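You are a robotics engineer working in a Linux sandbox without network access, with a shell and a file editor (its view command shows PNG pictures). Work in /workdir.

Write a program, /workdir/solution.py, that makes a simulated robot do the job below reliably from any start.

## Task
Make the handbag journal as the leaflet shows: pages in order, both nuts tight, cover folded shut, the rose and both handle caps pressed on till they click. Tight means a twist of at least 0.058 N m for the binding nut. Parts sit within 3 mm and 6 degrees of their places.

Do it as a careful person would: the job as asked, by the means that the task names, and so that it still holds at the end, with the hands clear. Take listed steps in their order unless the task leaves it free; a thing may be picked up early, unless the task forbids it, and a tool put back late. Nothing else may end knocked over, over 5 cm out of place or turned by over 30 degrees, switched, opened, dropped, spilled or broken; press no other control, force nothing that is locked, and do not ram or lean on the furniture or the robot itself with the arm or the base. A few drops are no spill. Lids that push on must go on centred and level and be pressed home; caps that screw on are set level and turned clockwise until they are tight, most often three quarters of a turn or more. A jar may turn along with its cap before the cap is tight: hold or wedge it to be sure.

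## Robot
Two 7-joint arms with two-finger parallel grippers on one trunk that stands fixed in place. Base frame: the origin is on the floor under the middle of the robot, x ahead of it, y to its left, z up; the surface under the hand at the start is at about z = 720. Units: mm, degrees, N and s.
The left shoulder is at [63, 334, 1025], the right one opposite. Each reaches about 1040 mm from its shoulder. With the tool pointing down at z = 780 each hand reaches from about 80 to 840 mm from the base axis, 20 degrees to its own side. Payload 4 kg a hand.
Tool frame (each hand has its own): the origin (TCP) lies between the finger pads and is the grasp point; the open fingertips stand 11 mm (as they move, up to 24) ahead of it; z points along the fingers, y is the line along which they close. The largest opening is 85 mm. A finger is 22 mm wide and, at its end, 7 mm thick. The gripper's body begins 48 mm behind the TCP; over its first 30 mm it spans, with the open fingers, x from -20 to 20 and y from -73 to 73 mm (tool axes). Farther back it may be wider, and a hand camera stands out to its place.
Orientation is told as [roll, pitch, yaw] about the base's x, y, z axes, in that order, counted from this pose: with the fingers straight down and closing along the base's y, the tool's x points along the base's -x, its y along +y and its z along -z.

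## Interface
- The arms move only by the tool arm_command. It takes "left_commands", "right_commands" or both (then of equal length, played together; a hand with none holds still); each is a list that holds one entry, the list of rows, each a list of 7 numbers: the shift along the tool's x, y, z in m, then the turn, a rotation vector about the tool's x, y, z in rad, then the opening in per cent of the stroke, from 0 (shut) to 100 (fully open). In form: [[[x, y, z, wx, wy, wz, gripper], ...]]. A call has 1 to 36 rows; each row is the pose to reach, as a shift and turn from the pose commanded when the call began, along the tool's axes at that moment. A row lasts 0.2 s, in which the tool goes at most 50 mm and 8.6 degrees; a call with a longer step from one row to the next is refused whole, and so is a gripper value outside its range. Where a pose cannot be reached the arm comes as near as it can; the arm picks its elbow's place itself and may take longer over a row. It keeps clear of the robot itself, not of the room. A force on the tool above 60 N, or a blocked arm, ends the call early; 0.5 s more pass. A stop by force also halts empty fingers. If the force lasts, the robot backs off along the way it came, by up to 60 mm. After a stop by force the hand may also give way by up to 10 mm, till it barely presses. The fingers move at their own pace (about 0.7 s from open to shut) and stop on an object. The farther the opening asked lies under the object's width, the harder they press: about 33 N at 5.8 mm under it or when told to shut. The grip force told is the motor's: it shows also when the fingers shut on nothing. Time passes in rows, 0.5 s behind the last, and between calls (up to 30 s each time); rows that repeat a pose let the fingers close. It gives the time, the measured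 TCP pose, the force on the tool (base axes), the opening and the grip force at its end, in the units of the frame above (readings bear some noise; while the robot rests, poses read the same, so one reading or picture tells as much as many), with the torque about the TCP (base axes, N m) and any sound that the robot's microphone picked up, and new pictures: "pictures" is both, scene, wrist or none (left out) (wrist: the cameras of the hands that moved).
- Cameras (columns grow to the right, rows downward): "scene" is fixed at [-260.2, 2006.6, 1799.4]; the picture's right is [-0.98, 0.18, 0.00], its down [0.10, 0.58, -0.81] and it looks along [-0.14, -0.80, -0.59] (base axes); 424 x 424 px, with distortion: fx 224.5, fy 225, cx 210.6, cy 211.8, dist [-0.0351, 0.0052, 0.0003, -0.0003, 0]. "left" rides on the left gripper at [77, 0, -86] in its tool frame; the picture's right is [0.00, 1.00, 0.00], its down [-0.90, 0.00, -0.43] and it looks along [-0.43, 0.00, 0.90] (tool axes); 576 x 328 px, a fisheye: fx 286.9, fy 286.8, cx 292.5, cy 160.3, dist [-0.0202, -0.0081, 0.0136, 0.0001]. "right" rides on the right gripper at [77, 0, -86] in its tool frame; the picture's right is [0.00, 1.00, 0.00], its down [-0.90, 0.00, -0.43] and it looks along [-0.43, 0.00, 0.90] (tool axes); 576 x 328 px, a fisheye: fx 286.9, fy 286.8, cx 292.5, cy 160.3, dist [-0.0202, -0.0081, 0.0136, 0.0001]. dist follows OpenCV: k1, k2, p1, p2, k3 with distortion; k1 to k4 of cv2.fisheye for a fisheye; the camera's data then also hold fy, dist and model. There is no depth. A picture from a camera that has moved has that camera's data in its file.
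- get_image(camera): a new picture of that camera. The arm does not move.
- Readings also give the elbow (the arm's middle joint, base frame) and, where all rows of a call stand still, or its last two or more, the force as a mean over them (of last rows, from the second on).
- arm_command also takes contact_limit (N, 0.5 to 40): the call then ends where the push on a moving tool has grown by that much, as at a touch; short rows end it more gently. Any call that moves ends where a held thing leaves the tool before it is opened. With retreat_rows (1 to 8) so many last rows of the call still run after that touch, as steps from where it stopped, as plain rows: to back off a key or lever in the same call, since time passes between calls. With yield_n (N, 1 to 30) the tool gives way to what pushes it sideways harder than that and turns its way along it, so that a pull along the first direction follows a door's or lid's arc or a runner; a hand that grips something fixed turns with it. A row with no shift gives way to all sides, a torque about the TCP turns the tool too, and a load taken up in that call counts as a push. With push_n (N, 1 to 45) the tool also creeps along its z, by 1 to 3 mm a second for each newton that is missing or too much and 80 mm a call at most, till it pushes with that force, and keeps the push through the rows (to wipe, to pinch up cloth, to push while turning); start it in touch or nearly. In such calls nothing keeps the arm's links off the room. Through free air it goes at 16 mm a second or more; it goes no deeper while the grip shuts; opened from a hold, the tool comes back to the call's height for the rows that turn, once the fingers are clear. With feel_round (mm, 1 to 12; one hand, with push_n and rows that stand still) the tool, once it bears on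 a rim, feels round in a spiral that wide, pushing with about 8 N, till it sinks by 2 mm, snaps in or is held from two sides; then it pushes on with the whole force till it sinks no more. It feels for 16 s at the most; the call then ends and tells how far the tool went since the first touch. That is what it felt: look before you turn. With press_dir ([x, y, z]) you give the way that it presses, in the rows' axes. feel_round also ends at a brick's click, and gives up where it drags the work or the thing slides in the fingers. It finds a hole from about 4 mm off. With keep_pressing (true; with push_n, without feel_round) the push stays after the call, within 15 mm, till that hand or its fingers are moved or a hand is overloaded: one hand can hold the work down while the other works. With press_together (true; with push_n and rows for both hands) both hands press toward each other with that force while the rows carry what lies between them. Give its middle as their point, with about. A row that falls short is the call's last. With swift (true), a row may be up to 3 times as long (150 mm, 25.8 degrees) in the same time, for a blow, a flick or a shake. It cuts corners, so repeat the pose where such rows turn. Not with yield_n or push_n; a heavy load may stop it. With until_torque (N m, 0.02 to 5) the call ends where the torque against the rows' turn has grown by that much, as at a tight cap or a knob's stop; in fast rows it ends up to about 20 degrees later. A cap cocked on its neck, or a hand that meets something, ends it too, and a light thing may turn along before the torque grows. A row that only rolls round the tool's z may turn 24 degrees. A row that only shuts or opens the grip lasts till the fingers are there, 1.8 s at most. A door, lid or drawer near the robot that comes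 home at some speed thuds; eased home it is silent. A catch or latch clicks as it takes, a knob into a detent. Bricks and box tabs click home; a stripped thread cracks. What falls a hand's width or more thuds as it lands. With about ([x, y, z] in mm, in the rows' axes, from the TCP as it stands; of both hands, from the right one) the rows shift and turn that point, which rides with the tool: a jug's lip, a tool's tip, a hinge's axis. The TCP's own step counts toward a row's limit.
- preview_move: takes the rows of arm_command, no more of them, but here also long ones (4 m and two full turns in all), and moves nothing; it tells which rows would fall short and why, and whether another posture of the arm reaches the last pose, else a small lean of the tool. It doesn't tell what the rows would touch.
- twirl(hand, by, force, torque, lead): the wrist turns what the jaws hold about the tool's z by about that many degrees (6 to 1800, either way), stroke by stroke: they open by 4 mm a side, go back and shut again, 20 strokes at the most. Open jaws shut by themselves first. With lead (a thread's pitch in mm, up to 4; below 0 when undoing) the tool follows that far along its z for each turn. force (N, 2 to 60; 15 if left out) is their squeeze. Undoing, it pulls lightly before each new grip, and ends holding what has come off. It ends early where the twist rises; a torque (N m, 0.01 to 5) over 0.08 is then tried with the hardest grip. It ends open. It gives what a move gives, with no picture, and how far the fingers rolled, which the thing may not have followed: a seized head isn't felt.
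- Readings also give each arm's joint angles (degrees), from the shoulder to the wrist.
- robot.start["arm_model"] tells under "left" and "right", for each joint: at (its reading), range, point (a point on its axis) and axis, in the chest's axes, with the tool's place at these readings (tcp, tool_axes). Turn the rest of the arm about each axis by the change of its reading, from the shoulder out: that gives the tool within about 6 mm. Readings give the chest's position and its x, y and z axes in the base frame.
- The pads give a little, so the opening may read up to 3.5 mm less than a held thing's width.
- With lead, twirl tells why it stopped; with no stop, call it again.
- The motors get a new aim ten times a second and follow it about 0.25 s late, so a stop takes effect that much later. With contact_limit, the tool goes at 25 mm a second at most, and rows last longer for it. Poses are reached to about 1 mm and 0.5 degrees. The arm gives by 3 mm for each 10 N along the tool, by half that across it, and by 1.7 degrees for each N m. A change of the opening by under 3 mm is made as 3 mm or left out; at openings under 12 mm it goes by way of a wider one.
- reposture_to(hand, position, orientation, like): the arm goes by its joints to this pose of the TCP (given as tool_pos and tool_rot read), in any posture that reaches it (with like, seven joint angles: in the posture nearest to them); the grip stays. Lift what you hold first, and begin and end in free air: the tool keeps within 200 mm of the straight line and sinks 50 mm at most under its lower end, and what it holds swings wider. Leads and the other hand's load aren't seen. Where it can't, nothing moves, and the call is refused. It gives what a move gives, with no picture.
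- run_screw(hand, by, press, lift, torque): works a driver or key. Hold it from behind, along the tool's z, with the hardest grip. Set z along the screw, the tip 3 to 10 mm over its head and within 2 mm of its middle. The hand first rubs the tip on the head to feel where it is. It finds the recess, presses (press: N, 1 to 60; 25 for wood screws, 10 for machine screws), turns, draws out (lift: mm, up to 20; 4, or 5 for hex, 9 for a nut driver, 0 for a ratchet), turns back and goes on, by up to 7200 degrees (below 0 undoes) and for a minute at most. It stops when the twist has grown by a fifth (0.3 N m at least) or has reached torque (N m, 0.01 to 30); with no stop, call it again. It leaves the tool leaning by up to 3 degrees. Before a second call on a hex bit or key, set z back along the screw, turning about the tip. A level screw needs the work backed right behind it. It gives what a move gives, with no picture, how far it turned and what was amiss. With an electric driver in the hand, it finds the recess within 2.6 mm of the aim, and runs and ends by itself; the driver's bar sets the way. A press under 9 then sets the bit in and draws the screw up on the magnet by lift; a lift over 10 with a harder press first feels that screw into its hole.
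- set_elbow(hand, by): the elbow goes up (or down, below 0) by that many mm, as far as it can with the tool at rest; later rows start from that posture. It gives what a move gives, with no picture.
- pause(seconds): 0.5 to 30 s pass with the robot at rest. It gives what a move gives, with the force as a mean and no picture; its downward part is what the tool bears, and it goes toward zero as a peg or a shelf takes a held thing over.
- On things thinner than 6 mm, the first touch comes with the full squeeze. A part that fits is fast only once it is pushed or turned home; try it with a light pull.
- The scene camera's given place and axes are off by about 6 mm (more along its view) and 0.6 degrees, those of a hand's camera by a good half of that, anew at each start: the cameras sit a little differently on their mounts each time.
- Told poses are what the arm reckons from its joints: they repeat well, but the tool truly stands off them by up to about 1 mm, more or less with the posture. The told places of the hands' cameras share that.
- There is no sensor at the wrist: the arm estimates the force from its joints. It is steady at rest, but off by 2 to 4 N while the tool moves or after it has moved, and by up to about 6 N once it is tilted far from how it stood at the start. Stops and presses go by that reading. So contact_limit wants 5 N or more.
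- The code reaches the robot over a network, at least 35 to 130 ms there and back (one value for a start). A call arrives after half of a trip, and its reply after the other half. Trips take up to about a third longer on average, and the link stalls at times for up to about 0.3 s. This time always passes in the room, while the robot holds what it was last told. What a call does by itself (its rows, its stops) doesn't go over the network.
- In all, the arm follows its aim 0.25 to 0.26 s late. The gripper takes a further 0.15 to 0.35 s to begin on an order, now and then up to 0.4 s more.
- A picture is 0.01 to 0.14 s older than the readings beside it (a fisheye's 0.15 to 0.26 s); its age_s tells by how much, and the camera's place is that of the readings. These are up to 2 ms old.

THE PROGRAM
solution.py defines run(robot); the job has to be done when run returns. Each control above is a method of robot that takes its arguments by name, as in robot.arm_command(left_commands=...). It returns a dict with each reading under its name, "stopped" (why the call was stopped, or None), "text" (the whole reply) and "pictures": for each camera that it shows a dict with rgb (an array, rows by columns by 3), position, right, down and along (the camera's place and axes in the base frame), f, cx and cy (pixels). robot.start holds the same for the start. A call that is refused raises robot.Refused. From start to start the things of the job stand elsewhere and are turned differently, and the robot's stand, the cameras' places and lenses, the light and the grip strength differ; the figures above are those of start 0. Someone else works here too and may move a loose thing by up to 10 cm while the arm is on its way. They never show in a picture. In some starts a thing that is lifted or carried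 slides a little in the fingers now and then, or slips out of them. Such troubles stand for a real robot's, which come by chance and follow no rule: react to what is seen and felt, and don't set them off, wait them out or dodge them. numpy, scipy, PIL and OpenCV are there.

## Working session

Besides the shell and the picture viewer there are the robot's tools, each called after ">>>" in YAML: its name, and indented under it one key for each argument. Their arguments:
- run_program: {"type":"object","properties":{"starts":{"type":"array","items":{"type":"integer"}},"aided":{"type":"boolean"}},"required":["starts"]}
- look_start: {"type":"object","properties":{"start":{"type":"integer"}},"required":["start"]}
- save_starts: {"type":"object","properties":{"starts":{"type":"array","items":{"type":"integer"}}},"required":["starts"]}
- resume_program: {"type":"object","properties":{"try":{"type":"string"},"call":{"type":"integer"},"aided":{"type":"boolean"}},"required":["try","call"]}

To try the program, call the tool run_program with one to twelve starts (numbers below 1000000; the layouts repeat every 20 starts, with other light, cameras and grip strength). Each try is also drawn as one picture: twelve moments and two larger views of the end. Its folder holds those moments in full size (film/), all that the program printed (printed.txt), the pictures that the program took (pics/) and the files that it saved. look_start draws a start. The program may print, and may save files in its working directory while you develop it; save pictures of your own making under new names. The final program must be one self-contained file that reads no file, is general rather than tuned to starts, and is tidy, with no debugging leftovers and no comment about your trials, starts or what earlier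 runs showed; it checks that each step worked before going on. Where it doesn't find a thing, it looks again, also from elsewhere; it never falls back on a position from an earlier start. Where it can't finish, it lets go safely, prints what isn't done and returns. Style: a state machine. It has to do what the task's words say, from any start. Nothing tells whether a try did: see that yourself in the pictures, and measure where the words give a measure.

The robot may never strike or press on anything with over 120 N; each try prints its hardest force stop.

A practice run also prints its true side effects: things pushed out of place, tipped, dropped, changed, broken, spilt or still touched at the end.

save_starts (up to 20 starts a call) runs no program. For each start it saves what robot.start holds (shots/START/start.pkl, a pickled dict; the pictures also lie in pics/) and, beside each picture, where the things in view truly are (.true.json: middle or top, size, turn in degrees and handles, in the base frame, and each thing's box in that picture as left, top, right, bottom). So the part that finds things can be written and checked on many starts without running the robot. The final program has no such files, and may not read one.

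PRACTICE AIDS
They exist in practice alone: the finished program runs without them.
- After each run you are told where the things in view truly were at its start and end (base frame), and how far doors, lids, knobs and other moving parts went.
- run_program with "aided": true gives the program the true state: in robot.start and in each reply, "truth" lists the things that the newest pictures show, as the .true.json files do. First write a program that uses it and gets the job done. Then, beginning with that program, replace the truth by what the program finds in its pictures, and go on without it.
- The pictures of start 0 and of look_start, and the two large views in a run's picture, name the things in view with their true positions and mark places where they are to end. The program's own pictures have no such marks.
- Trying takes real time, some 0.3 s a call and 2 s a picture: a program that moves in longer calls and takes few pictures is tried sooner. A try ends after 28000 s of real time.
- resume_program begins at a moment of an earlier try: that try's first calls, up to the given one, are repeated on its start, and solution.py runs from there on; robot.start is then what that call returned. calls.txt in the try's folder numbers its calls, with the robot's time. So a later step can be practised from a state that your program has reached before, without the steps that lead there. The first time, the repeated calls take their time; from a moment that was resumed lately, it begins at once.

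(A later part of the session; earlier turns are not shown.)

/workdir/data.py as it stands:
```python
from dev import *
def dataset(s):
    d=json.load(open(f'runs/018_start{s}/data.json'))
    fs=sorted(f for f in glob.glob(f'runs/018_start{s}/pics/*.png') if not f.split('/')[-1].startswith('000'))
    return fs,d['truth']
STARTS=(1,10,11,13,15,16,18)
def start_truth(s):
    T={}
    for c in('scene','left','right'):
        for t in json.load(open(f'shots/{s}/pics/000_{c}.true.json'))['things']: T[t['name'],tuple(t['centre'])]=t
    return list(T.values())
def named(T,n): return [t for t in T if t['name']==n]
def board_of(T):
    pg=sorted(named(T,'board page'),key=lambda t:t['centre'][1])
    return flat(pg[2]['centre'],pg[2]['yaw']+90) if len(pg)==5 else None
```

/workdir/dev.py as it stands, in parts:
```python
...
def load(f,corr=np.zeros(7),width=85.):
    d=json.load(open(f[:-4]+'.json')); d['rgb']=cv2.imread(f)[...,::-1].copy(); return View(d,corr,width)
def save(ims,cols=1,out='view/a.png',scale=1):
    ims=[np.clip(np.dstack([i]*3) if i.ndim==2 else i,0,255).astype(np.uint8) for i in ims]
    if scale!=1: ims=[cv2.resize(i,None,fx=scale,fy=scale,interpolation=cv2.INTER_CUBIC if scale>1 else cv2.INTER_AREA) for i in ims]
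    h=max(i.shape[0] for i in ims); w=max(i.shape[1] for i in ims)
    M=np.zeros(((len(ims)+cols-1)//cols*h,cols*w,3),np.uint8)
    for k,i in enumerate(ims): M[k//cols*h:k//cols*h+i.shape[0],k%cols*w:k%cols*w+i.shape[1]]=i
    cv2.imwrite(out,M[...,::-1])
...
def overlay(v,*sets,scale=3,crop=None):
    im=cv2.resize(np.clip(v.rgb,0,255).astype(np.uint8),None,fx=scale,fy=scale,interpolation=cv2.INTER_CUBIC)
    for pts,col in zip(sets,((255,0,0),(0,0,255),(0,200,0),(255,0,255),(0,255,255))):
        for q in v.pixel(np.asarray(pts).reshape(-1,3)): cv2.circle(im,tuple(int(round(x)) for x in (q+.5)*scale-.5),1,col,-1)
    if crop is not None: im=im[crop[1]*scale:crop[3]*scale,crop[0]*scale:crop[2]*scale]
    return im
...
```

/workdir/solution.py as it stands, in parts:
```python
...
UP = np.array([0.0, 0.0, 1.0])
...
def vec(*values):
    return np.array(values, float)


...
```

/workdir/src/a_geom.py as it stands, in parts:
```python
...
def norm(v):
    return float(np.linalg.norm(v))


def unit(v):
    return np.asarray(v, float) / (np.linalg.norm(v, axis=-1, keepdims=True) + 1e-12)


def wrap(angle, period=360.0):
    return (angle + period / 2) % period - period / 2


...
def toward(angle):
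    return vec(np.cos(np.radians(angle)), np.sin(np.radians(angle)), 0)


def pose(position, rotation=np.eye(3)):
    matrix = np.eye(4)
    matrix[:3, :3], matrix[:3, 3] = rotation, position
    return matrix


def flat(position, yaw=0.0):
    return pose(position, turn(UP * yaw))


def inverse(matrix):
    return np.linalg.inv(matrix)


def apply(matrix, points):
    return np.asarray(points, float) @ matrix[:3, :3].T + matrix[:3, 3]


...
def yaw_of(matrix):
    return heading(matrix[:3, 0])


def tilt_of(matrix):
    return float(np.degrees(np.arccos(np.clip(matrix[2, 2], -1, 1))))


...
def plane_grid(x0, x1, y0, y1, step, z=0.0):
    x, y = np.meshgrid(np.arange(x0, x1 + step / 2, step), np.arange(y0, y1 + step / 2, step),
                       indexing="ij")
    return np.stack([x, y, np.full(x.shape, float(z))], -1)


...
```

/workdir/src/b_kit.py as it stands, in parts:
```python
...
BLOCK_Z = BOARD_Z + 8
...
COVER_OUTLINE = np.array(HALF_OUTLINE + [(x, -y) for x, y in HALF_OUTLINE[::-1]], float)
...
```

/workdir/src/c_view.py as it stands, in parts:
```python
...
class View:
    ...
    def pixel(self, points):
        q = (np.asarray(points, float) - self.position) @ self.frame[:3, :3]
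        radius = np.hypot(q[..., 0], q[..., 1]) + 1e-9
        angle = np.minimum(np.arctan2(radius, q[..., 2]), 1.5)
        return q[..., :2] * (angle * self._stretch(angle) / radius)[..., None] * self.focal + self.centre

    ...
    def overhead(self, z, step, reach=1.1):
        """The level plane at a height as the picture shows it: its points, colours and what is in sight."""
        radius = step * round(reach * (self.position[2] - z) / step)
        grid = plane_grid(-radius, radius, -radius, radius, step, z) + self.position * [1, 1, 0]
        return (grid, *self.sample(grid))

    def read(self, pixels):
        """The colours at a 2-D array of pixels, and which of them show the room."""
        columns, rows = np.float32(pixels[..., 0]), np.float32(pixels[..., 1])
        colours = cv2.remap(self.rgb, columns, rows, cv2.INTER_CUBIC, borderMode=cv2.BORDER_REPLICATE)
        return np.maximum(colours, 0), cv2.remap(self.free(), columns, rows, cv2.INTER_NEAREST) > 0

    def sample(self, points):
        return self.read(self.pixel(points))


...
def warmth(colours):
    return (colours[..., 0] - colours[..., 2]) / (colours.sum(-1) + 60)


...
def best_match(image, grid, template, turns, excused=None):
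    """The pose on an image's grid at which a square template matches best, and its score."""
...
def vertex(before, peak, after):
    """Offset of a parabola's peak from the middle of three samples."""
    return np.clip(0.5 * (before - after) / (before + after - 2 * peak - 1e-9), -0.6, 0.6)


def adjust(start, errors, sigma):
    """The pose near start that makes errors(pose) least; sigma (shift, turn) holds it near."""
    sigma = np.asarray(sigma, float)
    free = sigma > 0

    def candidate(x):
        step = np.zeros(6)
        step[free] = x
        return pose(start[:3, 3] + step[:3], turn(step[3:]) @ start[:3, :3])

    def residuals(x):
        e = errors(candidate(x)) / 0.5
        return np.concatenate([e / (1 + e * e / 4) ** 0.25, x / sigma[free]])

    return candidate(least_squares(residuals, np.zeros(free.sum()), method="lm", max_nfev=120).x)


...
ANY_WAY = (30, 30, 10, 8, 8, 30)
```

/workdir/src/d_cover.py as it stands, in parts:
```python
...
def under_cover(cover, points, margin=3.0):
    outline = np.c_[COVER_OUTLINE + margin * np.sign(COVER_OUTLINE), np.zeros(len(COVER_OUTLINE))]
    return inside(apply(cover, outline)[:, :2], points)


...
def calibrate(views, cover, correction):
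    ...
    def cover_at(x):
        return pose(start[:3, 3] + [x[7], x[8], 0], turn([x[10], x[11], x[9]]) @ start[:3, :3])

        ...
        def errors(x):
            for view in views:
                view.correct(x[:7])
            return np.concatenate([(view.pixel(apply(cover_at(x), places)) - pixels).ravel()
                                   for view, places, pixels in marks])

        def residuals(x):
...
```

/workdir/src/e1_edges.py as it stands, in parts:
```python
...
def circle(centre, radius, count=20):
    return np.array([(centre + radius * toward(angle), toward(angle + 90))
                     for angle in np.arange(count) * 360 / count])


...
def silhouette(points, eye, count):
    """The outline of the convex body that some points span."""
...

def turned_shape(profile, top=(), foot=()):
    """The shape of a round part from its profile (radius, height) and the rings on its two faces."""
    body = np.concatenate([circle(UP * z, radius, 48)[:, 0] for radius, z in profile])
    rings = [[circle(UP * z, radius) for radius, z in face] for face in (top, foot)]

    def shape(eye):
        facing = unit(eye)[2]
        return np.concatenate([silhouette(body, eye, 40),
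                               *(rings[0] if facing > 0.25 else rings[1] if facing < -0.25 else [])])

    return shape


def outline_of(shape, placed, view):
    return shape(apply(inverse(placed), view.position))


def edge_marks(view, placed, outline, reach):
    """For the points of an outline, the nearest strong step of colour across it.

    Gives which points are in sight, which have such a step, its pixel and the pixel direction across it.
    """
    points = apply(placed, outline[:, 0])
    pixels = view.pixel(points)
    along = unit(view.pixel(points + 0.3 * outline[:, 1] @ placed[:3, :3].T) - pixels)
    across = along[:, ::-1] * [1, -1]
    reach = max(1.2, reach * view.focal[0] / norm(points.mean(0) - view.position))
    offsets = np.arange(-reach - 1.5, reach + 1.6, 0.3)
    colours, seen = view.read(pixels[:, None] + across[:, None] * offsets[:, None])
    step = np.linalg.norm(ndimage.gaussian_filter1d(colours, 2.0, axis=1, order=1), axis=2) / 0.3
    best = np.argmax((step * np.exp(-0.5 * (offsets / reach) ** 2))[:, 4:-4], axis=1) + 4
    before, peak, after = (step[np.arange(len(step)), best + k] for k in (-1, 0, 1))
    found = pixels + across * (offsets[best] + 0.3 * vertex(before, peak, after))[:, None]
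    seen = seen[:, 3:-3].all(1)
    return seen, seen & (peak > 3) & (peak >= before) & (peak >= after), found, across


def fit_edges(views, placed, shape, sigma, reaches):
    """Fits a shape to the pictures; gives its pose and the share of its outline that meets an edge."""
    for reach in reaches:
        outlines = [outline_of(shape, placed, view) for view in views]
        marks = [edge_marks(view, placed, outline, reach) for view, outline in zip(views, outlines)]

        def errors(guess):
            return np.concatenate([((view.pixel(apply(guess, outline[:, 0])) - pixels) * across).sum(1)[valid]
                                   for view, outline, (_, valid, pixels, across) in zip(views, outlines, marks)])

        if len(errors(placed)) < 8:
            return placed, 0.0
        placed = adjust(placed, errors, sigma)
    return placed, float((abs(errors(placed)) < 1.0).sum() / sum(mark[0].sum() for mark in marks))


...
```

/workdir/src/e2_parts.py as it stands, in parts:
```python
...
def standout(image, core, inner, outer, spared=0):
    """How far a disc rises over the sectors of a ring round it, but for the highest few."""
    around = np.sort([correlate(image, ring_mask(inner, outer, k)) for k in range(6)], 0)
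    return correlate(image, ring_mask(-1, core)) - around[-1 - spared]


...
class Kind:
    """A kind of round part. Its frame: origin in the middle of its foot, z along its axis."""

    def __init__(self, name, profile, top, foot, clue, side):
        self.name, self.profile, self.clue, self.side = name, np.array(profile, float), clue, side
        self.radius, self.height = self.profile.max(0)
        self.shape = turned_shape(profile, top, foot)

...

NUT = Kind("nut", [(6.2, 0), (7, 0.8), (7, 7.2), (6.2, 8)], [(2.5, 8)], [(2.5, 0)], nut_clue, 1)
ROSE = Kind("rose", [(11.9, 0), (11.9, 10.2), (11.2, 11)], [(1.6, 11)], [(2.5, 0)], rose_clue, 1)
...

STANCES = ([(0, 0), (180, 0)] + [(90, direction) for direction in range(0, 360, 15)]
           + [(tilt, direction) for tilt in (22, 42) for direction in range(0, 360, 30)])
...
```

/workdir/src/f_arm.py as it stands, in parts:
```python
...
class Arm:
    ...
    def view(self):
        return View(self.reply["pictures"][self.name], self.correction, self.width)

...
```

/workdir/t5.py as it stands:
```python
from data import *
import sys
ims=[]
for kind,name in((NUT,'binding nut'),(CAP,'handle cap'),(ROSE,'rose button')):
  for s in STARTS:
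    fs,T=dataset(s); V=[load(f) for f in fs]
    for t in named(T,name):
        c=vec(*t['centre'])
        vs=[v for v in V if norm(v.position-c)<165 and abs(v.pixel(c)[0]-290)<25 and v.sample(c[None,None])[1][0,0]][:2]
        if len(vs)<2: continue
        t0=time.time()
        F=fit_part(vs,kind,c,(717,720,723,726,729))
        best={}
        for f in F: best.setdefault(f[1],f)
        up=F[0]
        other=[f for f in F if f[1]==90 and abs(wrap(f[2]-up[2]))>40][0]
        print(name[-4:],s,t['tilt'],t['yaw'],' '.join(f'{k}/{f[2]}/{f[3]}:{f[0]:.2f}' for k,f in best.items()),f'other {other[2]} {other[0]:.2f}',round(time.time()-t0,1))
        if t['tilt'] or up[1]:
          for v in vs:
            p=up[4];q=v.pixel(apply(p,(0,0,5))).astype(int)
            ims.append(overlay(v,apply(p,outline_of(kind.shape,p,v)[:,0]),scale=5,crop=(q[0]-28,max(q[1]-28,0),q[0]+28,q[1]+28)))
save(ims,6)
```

View /workdir/view/a.png

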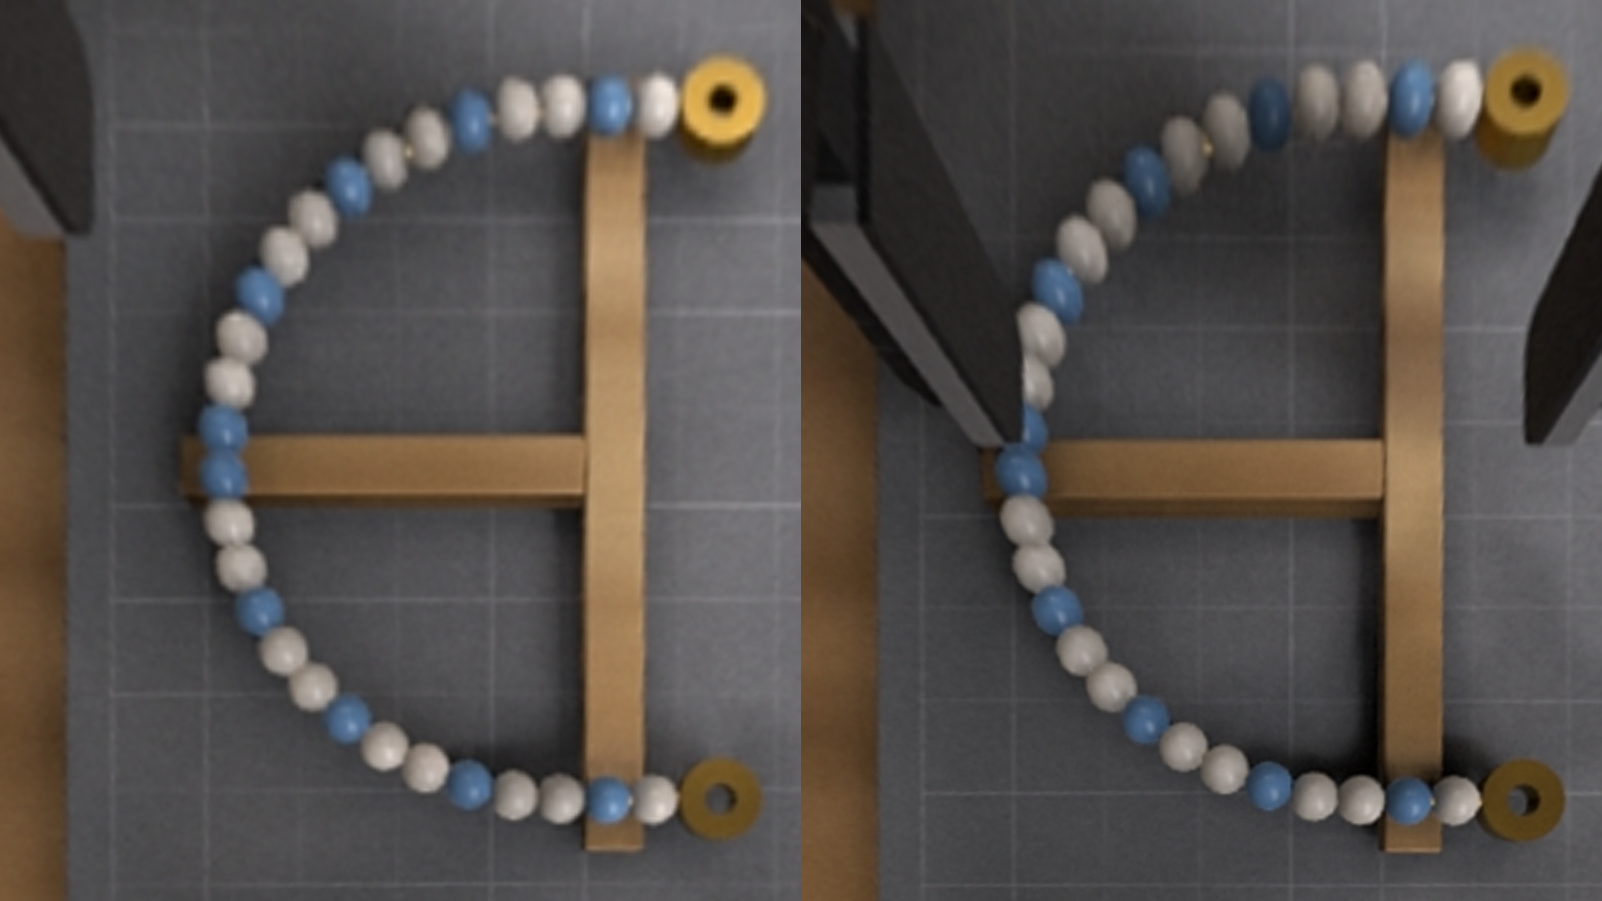

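```bash
cd /workdir
cat > src/e3_handle.py <<'E'
# ---------------------------------------------------------------- finding the handle and the folded bag

def bead_at(run):
    """A bead's centre and the way along the string, at a distance from the handle's apex."""
    angle = np.clip(np.degrees(run / HANDLE_RADIUS), -90, 90)
    along = toward(90 - angle)
    return (vec(-HANDLE_LEG, 0, 0) + HANDLE_RADIUS * toward(180 - angle)
            + along * (run - np.radians(angle) * HANDLE_RADIUS), along)


BEADS = np.array([bead_at(BEAD_PITCH * (k + 0.5)) for k in range(-14, 14)])
BLUE_BEADS = BEADS[abs(np.arange(-14, 14) + 0.5) % 3 == 0.5, 0]
HANDLE_MIDDLE = vec(-45, 0, 0)
EYELET_RINGS = np.concatenate([circle(vec(0, side * HANDLE_RADIUS, EYELET_THICK / 2), radius)
                               for side in (1, -1) for radius in (3.0, 7.8)])


def handle_shape(eye):
    sight = unit(BEADS[:, 0] - eye)
    across = unit(np.cross(sight, BEADS[:, 1]))
    along = np.cross(across, sight)
    rims = [np.stack([BEADS[:, 0] + BEAD_RADIUS * (c * across + s * along), c * along - s * across], 1)
            for c, s, _ in map(toward, (-40, 0, 40, 140, 180, 220))]
    return np.concatenate([EYELET_RINGS, *rims])


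def spot_handle(view, hidden):
    """The handle's rough pose anywhere in a picture, by its blue beads, and how well it matches."""
    cells = plane_grid(-90, 90, -90, 90, 1.5) + HANDLE_MIDDLE
    beads = np.exp(-(np.linalg.norm(cells[:, :, None] - BLUE_BEADS, axis=3).min(2) / 3.5) ** 2)
    grid, colours, seen = view.overhead(BLOCK_Z + 2, 1.5)
    blue = np.minimum(standout(-warmth(colours), 1.7, 4.5, 7, 1) / 0.05, 1) * (seen & ~hidden(grid))
    middle, score = best_match(np.maximum(blue, 0), grid, beads / beads.sum(), np.arange(0, 360, 2.0))
    return middle @ pose(-HANDLE_MIDDLE), score


def fit_handle(views, handle, sigma=ANY_WAY, reaches=(4, 3, 2, 1.2, 0.8)):
    handle, met = fit_edges(views, handle, handle_shape, sigma, reaches)
    return handle,met

E
python3 - <<'E'
s=open('src/b_kit.py').read()
s=s.rstrip('\n')+'''

# The handle's frame: origin midway between its eyelets' centres, x away from its arc.
HANDLE_RADIUS, HANDLE_LEG, EYELET_THICK = 68.0, 30.0, 6.0
BEAD_RADIUS, BEAD_PITCH = 4.5, 9.2


'''
open('src/b_kit.py','w').write(s)
s=open('src/e1_edges.py').read()
a=s.index('def turned_shape'); b=s.index('def outline_of')
s=s[:a]+'''def turned_shape(profile, creases):
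    """The shape of a round part from its profile (radius, height) and the creases on it.

    A crease is a circle's radius and height, then the elevations of the normals on its two sides.
    """
    body = np.concatenate([circle(UP * z, radius, 48)[:, 0] for radius, z in profile])
    rings = np.concatenate([circle(UP * z, radius) for radius, z, *_ in creases])
    slopes = np.radians(np.repeat([crease[2:] for crease in creases], 20, axis=0))[..., None]
    normals = np.cross(rings[:, 1], UP)[:, None] * np.cos(slopes) + UP * np.sin(slopes)

    def shape(eye):
        return np.concatenate([silhouette(body, eye, 40), rings[(normals @ unit(eye) > 0.15).all(1)]])

    return shape


'''+s[b:]
open('src/e1_edges.py','w').write(s)
s=open('src/e2_parts.py').read()
s=s.replace("def __init__(self, name, profile, top, foot, clue, side):","def __init__(self, name, profile, creases, clue, side):").replace("turned_shape(profile, top, foot)","turned_shape(profile, creases)")
a=s.index('NUT = Kind'); b=s.index('STANCES =')
s=s[:a]+'''NUT = Kind("nut", [(6.2, 0), (7, 0.8), (7, 7.2), (6.2, 8)], [(2.5, 8, 90, 90), (2.5, 0, -90, -90)], nut_clue, 1)
ROSE = Kind("rose", [(11.9, 0), (11.9, 10.2), (11.2, 11)], [(1.6, 11, 90, 90), (2.5, 0, -90, -90)], rose_clue, 1)
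CAP = Kind("cap", [(6.5, 0), (6.5, 10.2), (4.8, 11.1), (2.5, 11.8), (0.5, 12)],
           [(6.5, 10.2, 0, 60), (6.5, 0, 0, -90), (2.5, 0, -90, -90)], cap_clue, -1)

'''+s[b:]
open('src/e2_parts.py','w').write(s)
E
cat > t6.py <<'E'
from data import *
ims=[]
for s in STARTS:
    fs,T=dataset(s); t=named(T,'bead handle')[0]; c=named(T,'journal cover')[0]; cover=flat(c['centre'],c['yaw']+180)
    for f in [f'shots/{s}/pics/000_right.png']+fs[1:3]+fs[-2:]:
        v=load(f); t0=time.time()
        h,sc=spot_handle(v,lambda g:under_cover(cover,g))
        h2,met=fit_handle([v],h)
        print(s,f[-13:-4],t['yaw'],t['tilt'],'|',(apply(h,HANDLE_MIDDLE)-t['centre']).round(),round(wrap(yaw_of(h)-t['yaw']-180)),round(sc,2),'|',(apply(h2,HANDLE_MIDDLE)-t['centre']).round(1),round(wrap(yaw_of(h2)-t['yaw']-180),1),round(tilt_of(h2),1),round(met,2),round(time.time()-t0,1))
    ims.append(overlay(v,apply(h2,outline_of(handle_shape,h2,v)[:,0]),scale=2,crop=(130,0,450,250)))
save(ims,3)
E
python3 t6.py; sed -i "s/for kind,name in((NUT,'binding nut'),(CAP,'handle cap'),(ROSE,'rose button')):/for kind,name in((CAP,'handle cap'),):/; s/save(ims,6)/save(ims,6,'view\/b.png')/" t5.py; python3 t5.py
```

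```text
1 000_right -59.0 4 | [1. 3. 3.] -3 0.38 | [-0.9  4.2  5.9] -0.6 1.9 0.5 4.5
1 /007_left -59.0 4 | [-12.   8.   3.] -1 0.47 | [-13.    9.9   4.7] -1.8 1.2 0.27 1.6
1 /009_left -59.0 4 | [-9.  0.  3.] -1 0.76 | [-5.4 -0.1 -4.4] -0.7 3.5 0.32 1.6
1 049_right -59.0 4 | [-2.  3.  3.] -1 0.84 | [-1.7  2.9  4.4] -0.8 4.0 0.59 0.7
1 050_right -59.0 4 | [-5.  7.  3.] -1 0.81 | [-5.1  5.8  4.6] -0.4 4.0 0.57 0.7
10 000_right 117.0 4 | [2. 4. 1.] 3 0.7 | [ 4.3 -1.4 -8.5] 0.4 4.0 0.48 4.3
10 /007_left 117.0 4 | [2. 2. 1.] 3 0.65 | [ 3.5 -0.  -1.9] 1.7 2.3 0.21 1.5
10 /009_left 117.0 4 | [ 2. -2.  1.] 1 0.73 | [ 3.4 -2.8  0.1] 0.3 0.6 0.22 1.8
10 044_right 117.0 4 | [ 6. -2.  1.] 1 0.62 | [ 5.6 -3.8 -9.1] 0.3 2.6 0.44 0.7
10 046_right 117.0 4 | [ 0. -5.  1.] -1 0.59 | [  0.7  -1.3 -10. ] 0.0 3.1 0.48 0.7
11 000_right 145.0 4 | [4. 4. 0.] -1 0.78 | [ 5.   1.5 -5.1] 0.4 2.2 0.37 1.6
11 /005_left 145.0 4 | [ 0. -0.  0.] -1 0.65 | [ 2.7 -5.  -5.1] 0.2 2.5 0.22 1.9
11 /007_left 145.0 4 | [-0. -3.  0.] -1 0.78 | [ 1.9 -3.4 -4.7] -0.4 0.7 0.27 1.6
11 057_right 145.0 4 | [ 7. -1.  0.] -1 0.74 | [ 5.8 -1.8 -5.6] 0.4 4.2 0.63 0.7
11 058_right 145.0 4 | [0. 1. 0.] 1 0.74 | [-0.4  1.8 -5.5] 0.3 3.8 0.55 0.7
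13 000_right 55.0 6 | [-3. -3.  3.] 1 0.48 | [-3.3 -3.   5.2] 1.3 1.7 0.27 1.4
13 /007_left 55.0 6 | [-6.  2.  3.] 1 0.46 | [-4.4 -2.5 -2.4] 0.4 0.7 0.28 1.8
13 /009_left 55.0 6 | [-7. -0.  3.] -1 0.54 | [-4.3 -3.2 -3.1] -1.0 2.1 0.3 1.6
13 048_right 55.0 6 | [-6.  3.  3.] -1 0.72 | [-4.2  2.5 -1.2] -0.2 6.0 0.55 0.7
13 050_right 55.0 6 | [-2. -4.  3.] -1 0.74 | [-0.5 -4.  -1.2] 0.1 6.1 0.53 0.7
15 000_right -155.0 3 | [ 4. 13.  7.] 1 0.6 | [ 2.4 17.4 12.2] 0.7 2.9 0.21 1.8
15 /005_left -155.0 3 | [23. 36.  7.] -115 0.23 | [23.9 33.1  4.2] -114.2 1.4 0.29 1.9
15 /007_left -155.0 3 | [3. 5. 7.] 1 0.73 | [4.4 2.5 3.9] 0.7 1.5 0.42 1.7
15 047_right -155.0 3 | [6. 4. 7.] 1 0.61 | [ 5.  -0.1 -3.4] 0.2 2.3 0.57 0.7
15 049_right -155.0 3 | [4. 4. 7.] 1 0.7 | [2.8 3.8 2.5] 0.5 4.0 0.32 0.7
16 000_right 130.0 8 | [-4. -3.  3.] -2 0.6 | [-0.6 -3.6 -0.9] -1.2 2.5 0.23 4.5
16 /009_left 130.0 8 | [-0.  0.  3.] -2 0.33 | [ 1.4 -2.  -0.3] -1.4 3.6 0.34 1.6
16 /010_left 130.0 8 | [ 1. -3.  3.] -2 0.38 | [-0.7 -0.5  4.4] -1.2 3.7 0.36 1.6
16 049_right 130.0 8 | [3. 1. 3.] 0 0.69 | [ 2.7  1.1 -1.7] -0.1 2.2 0.23 0.7
16 051_right 130.0 8 | [ 1. -7.  3.] -2 0.68 | [ 2.  -5.9 -4. ] -1.3 7.4 0.18 0.7
18 000_right 136.0 4 | [ 0. -4.  1.] 2 0.75 | [-1.2 -3.1  2.4] -0.1 4.0 0.51 1.6
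18 /007_left 136.0 4 | [3. 7. 1.] 4 0.4 | [ 6.1  3.2 -3.8] 1.4 2.7 0.25 1.6
18 /009_left 136.0 4 | [1. 2. 1.] 2 0.63 | [ 7.   1.6 -5.6] 1.3 2.5 0.3 1.6
18 060_right 136.0 4 | [-4. -0.  1.] 0 0.8 | [-3.3  1.   2.8] 0.1 3.8 0.54 0.8
18 061_right 136.0 4 | [ 3. -1.  1.] 0 0.73 | [ 3.1 -1.2  2.7] -0.1 3.5 0.48 0.7
 cap 1 0 103.0 0/0/729:0.52 22/0/726:0.46 180/0/729:0.41 42/0/729:0.40 90/105/729:0.35 other 105 0.35 1.7
 cap 1 0 50.0 0/0/729:0.53 180/0/729:0.47 22/0/726:0.47 42/0/726:0.39 90/105/729:0.34 other 105 0.34 1.7
 cap 10 0 144.0 0/0/717:0.29 22/180/717:0.27 180/0/717:0.26 42/0/717:0.24 90/0/717:0.22 other 90 0.22 1.8
 cap 10 0 119.0 0/0/717:0.47 22/180/717:0.42 42/0/717:0.36 180/0/717:0.35 90/15/717:0.34 other 105 0.32 1.7
 cap 11 0 -165.0 0/0/720:0.56 180/0/720:0.45 22/0/717:0.45 42/0/720:0.40 90/105/720:0.34 other 105 0.34 1.8
 cap 11 87 -94.0 90/0/717:0.33 0/0/717:0.33 22/180/717:0.27 42/0/717:0.24 180/0/717:0.19 other 180 0.26 1.8
 cap 13 0 86.0 0/0/726:0.55 22/30/720:0.48 180/0/723:0.44 42/0/723:0.41 90/0/720:0.33 other 180 0.33 1.8
 cap 13 0 34.0 0/0/723:0.50 180/0/723:0.46 22/30/720:0.45 42/0/717:0.37 90/0/723:0.32 other 105 0.31 1.8
 cap 15 0 102.0 0/0/717:0.60 180/0/717:0.48 42/0/717:0.41 22/180/720:0.41 90/0/717:0.34 other 255 0.33 1.7
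 cap 15 0 -172.0 0/0/723:0.54 22/0/717:0.48 180/0/720:0.44 42/0/717:0.42 90/0/720:0.36 other 105 0.32 1.8
 cap 16 0 -79.0 0/0/723:0.54 22/0/717:0.49 42/0/717:0.42 180/0/720:0.42 90/105/720:0.34 other 105 0.34 1.6
 cap 16 0 47.0 0/0/723:0.51 22/0/717:0.46 180/0/720:0.42 42/0/717:0.39 90/105/720:0.32 other 105 0.32 1.8
 cap 18 0 176.0 0/0/729:0.57 22/0/723:0.47 180/0/729:0.45 42/0/726:0.42 90/105/726:0.35 other 105 0.35 1.8
 cap 18 87 -175.0 90/90/723:0.43 22/0/723:0.36 0/0/723:0.35 42/0/726:0.34 180/0/720:0.24 other 270 0.39 1.7
```

View /workdir/view/a.png

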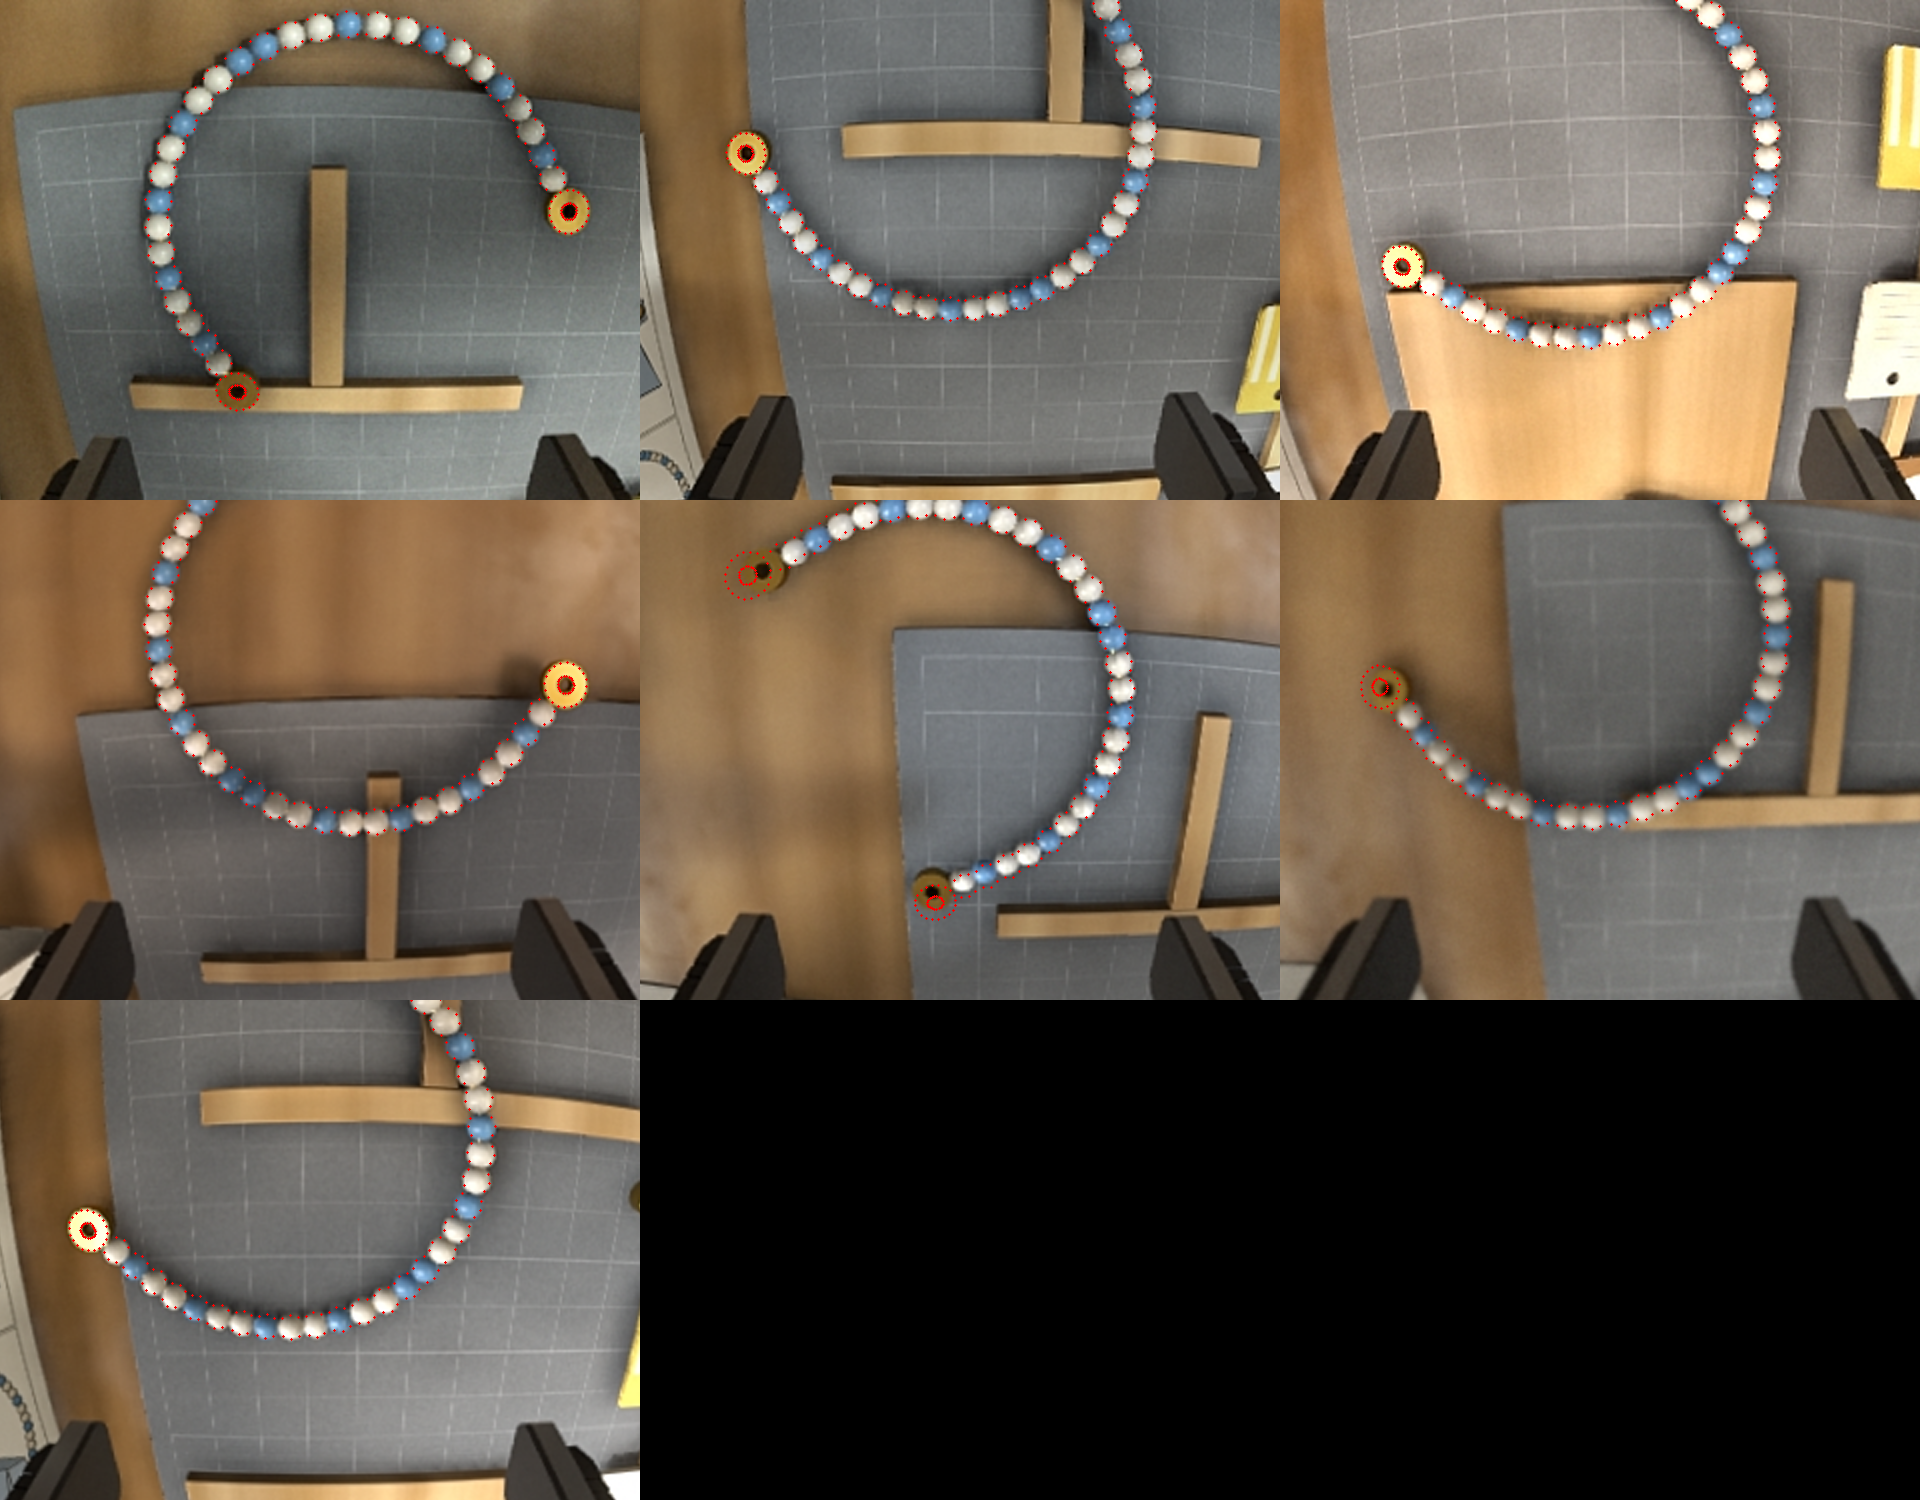

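```bash
cd /workdir; python3 - <<'E'
s=open('src/e1_edges.py').read()
a=s.index('    best = np.argmax((step * np.exp'); b=s.index('def fit_edges')
s=s[:a]+'''    crests = step * (step == ndimage.maximum_filter1d(step, 3, axis=1))
    best = np.argmax((crests * np.exp(-(offsets / reach) ** 2))[:, 4:-4], axis=1) + 4
    rows = np.arange(len(step))
    found = pixels + across * (offsets[best] + 0.3 * vertex(*(step[rows, best + k] for k in (-1, 0, 1))))[:, None]
    seen = seen[:, 3:-3].all(1)
    return seen, seen & (crests[rows, best] > 3), found, across


'''+s[b:]
open('src/e1_edges.py','w').write(s)
s=open('src/e3_handle.py').read()
a=s.index('def fit_handle')
s=s[:a]+'''def bead_marks(view, handle):
    """The blue beads that a picture shows near their expected places, and their pixels."""
    places, found = [], []
    for bead in BLUE_BEADS[abs(BLUE_BEADS[:, 1]) > BEAD_PITCH]:
        grid = apply(handle, bead) + plane_grid(-18, 18, -18, 18, 1)
        colours, seen = view.sample(grid)
        blue = np.pad(standout(-warmth(colours), 3, 7, 10, 1)[9:-9, 9:-9], 9)
        cell = np.unravel_index(blue.argmax(), blue.shape)
        if blue[cell] > 0.015 and seen[12:-12, 12:-12].all():
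            places.append(bead)
            found.append(grid[cell])
    return np.reshape(places, (-1, 3)), view.pixel(np.reshape(found, (-1, 3)))


def fit_handle(views, handle, sigma=ANY_WAY):
    """The handle's pose near a guess, or None."""
    for _ in range(2):
        marks = [(view, *bead_marks(view, handle)) for view in views]
        if sum(len(places) for _, places, _ in marks) < 4:
            return None,0
        handle = adjust(handle, lambda guess: 0.5 * mark_errors(marks, guess), sigma)
    handle, met = fit_edges(views, handle, handle_shape, sigma, (2, 1.5, 1, 0.8))
    return handle,met

'''
open('src/e3_handle.py','w').write(s)
s=open('src/d_cover.py').read()
s=s.replace('''
        def errors(guess):
            return np.concatenate([(view.pixel(apply(guess, places)) - pixels).ravel()
                                   for view, places, pixels in marks])

        if len(errors(cover)) < 24:
            return None
        cover = adjust(cover, errors, sigma)
    good = np.linalg.norm(errors(cover).reshape(-1, 2), axis=1) < 1.6''','''        if len(mark_errors(marks, cover)) < 24:
            return None
        cover = adjust(cover, lambda guess: mark_errors(marks, guess), sigma)
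    good = np.linalg.norm(mark_errors(marks, cover).reshape(-1, 2), axis=1) < 1.6''')
s=s.replace('''            return np.concatenate([(view.pixel(apply(cover_at(x), places)) - pixels).ravel()
                                   for view, places, pixels in marks])
''','''            return mark_errors(marks, cover_at(x))
''')
open('src/d_cover.py','w').write(s)
s=open('src/c_view.py').read()
s=s.replace('''def adjust(''','''def mark_errors(marks, placed):
    """By how many pixels marks (view, places on a thing, pixels) miss with the thing at a pose."""
    return np.concatenate([(view.pixel(apply(placed, places)) - pixels).ravel() for view, places, pixels in marks])


def adjust(''')
open('src/c_view.py','w').write(s)
E
sed -i "s/\[f'shots\/{s}\/pics\/000_right.png'\]+fs\[1:3\]+fs\[-2:\]/fs[2:3]+fs[-2:]/; s/^        print(s,f/        if h2 is not None: print(s,f/" t6.py; python3 t6.py
```

```text
1 /009_left -59.0 4 | [-9.  0.  3.] -1 0.76 | [-5.3 -0.1 -4.4] -0.8 3.7 0.84 1.7
1 049_right -59.0 4 | [-2.  3.  3.] -1 0.84 | [-1.6  2.9  4.3] -0.8 4.0 0.97 0.8
1 050_right -59.0 4 | [-5.  7.  3.] -1 0.81 | [-5.1  5.8  4.6] -0.4 4.2 0.96 0.8
10 /009_left 117.0 4 | [ 2. -2.  1.] 1 0.73 | [ 3.9 -3.3 -3.4] -0.2 4.4 0.72 1.9
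10 044_right 117.0 4 | [ 6. -2.  1.] 1 0.62 | [  5.8  -3.6 -10.7] 0.2 4.3 0.97 0.8
10 046_right 117.0 4 | [ 0. -5.  1.] -1 0.59 | [  0.5  -1.2 -10.5] -0.0 2.7 0.94 0.8
11 /007_left 145.0 4 | [-0. -3.  0.] -1 0.78 | [ 3.2 -3.9 -8.3] 0.0 4.1 0.78 1.7
11 057_right 145.0 4 | [ 7. -1.  0.] -1 0.74 | [ 5.8 -1.8 -5.7] 0.4 3.9 0.95 0.8
11 058_right 145.0 4 | [0. 1. 0.] 1 0.74 | [-0.5  1.9 -5.8] 0.2 4.3 0.92 0.8
13 /009_left 55.0 6 | [-7. -0.  3.] -1 0.54 | [-4.5 -2.5 -6.5] -0.7 6.4 0.82 1.7
13 048_right 55.0 6 | [-6.  3.  3.] -1 0.72 | [-4.2  2.5 -1.3] -0.2 6.2 0.97 0.8
13 050_right 55.0 6 | [-2. -4.  3.] -1 0.74 | [-0.3 -4.  -1.3] 0.1 6.4 0.96 0.8
15 /007_left -155.0 3 | [3. 5. 7.] 1 0.73 | [ 6.  -0.2 -1.2] -0.1 3.7 0.83 2.0
15 047_right -155.0 3 | [6. 4. 7.] 1 0.61 | [ 5.  -0.1 -3.6] 0.1 2.0 0.96 0.8
15 049_right -155.0 3 | [4. 4. 7.] 1 0.7 | [ 3.1  3.2 -3. ] 0.1 4.0 0.96 0.8
16 /010_left 130.0 8 | [ 1. -3.  3.] -2 0.38 | [ 3.3 -5.3 -6.4] -1.6 9.7 0.82 1.7
16 049_right 130.0 8 | [3. 1. 3.] 0 0.69 | [ 2.6  1.4 -5.3] -0.5 9.3 0.96 0.8
16 051_right 130.0 8 | [ 1. -7.  3.] -2 0.68 | [ 2.5 -4.8 -5.4] -0.5 8.5 0.93 0.8
18 /009_left 136.0 4 | [1. 2. 1.] 2 0.63 | [ 9.1  0.5 -9.8] 0.1 4.1 0.73 1.6
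18 060_right 136.0 4 | [-4. -0.  1.] 0 0.8 | [-3.3  1.1  2.9] 0.1 3.9 0.97 0.8
18 061_right 136.0 4 | [ 3. -1.  1.] 0 0.73 | [ 2.9 -1.1  2.3] -0.2 2.9 0.92 0.8
```

```bash
cd /workdir; cat > t7.py <<'E'
from data import *
im=np.full((4*340,5*400,3),255,np.uint8)
for s in range(20):
    T=start_truth(s); b=board_of(T); seat=flat(apply(b,(165,-4-17,0)),yaw_of(b)+90)
    o=vec(s%5*400+200,s//5*340+200); k=.42
    def px(p): q=apply(inverse(seat),p); return tuple((o+vec(q[0],q[1])*k*vec(1,-1)*vec(1,-1)*vec(1,-1)+vec(0,0)).astype(int))
    def poly(m,pts,c): cv2.polylines(im,[np.array([px(apply(m,(*p,0))) for p in pts])],True,c,1)
    poly(seat,COVER_OUTLINE,(0,160,0)); poly(seat,[(-98,-80),(132,-80),(132,80),(-98,80)],(200,150,0)); poly(seat,[(-369,-95),(411,-95),(411,235),(-369,235)],(150,150,150))
    c=named(T,'journal cover')[0]; poly(flat(c['centre'],c['yaw']+180),COVER_OUTLINE,(170,220,170))
    for t in named(T,'board page'): poly(flat(t['centre'],t['yaw']),[(-27,-56),(27,-56),(27,56),(-27,56)],(200,200,0))
    out=''
    for n,col,r in(('binding nut',(0,0,0),7),('rose button',(255,0,200),12),('handle cap',(200,120,0),6.5)):
        for t in named(T,n):
            cv2.circle(im,px(t['centre']),int(r*k+1),col,-1); q=apply(inverse(seat),t['centre'])
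            if -200<q[0]<230 and abs(q[1])<100: out+=f' {n} {q[:2].round()}'
    t=named(T,'bead handle')[0]; h=flat(t['centre'],t['yaw']+180)@pose(-HANDLE_MIDDLE)
    for p in list(BEADS[:,0])+[(0,68,0),(0,-68,0)]: cv2.circle(im,px(apply(h,p)),2,(0,0,255),-1)
    q=apply(inverse(seat)@h,BEADS[:,0]); near=q[abs(q[:,1])<65]
    cv2.putText(im,str(s),(s%5*400+5,s//5*340+30),0,.8,(255,0,0),2)
    print(s,out,'handle u',near[:,0].max().round() if len(near) else None)
save([im])
E
python3 t7.py
```

```text
0  handle u -178.0
1  handle cap [-158.   75.] handle u -275.0
2  handle u -99.0
3  handle u -234.0
4  binding nut [193. -20.] handle u -213.0
5  rose button [211.  60.] handle u -273.0
6  handle u -250.0
7  handle u -165.0
8  handle u -277.0
9  handle u -298.0
10  handle u -184.0
11  handle u -80.0
12  binding nut [205.  12.] handle u -190.0
13  handle u -326.0
14  handle u -163.0
15  handle u -278.0
16  handle cap [-130.   89.] handle u -255.0
17  handle u -215.0
18  handle u -172.0
19  binding nut [212. -32.] handle u -222.0
```

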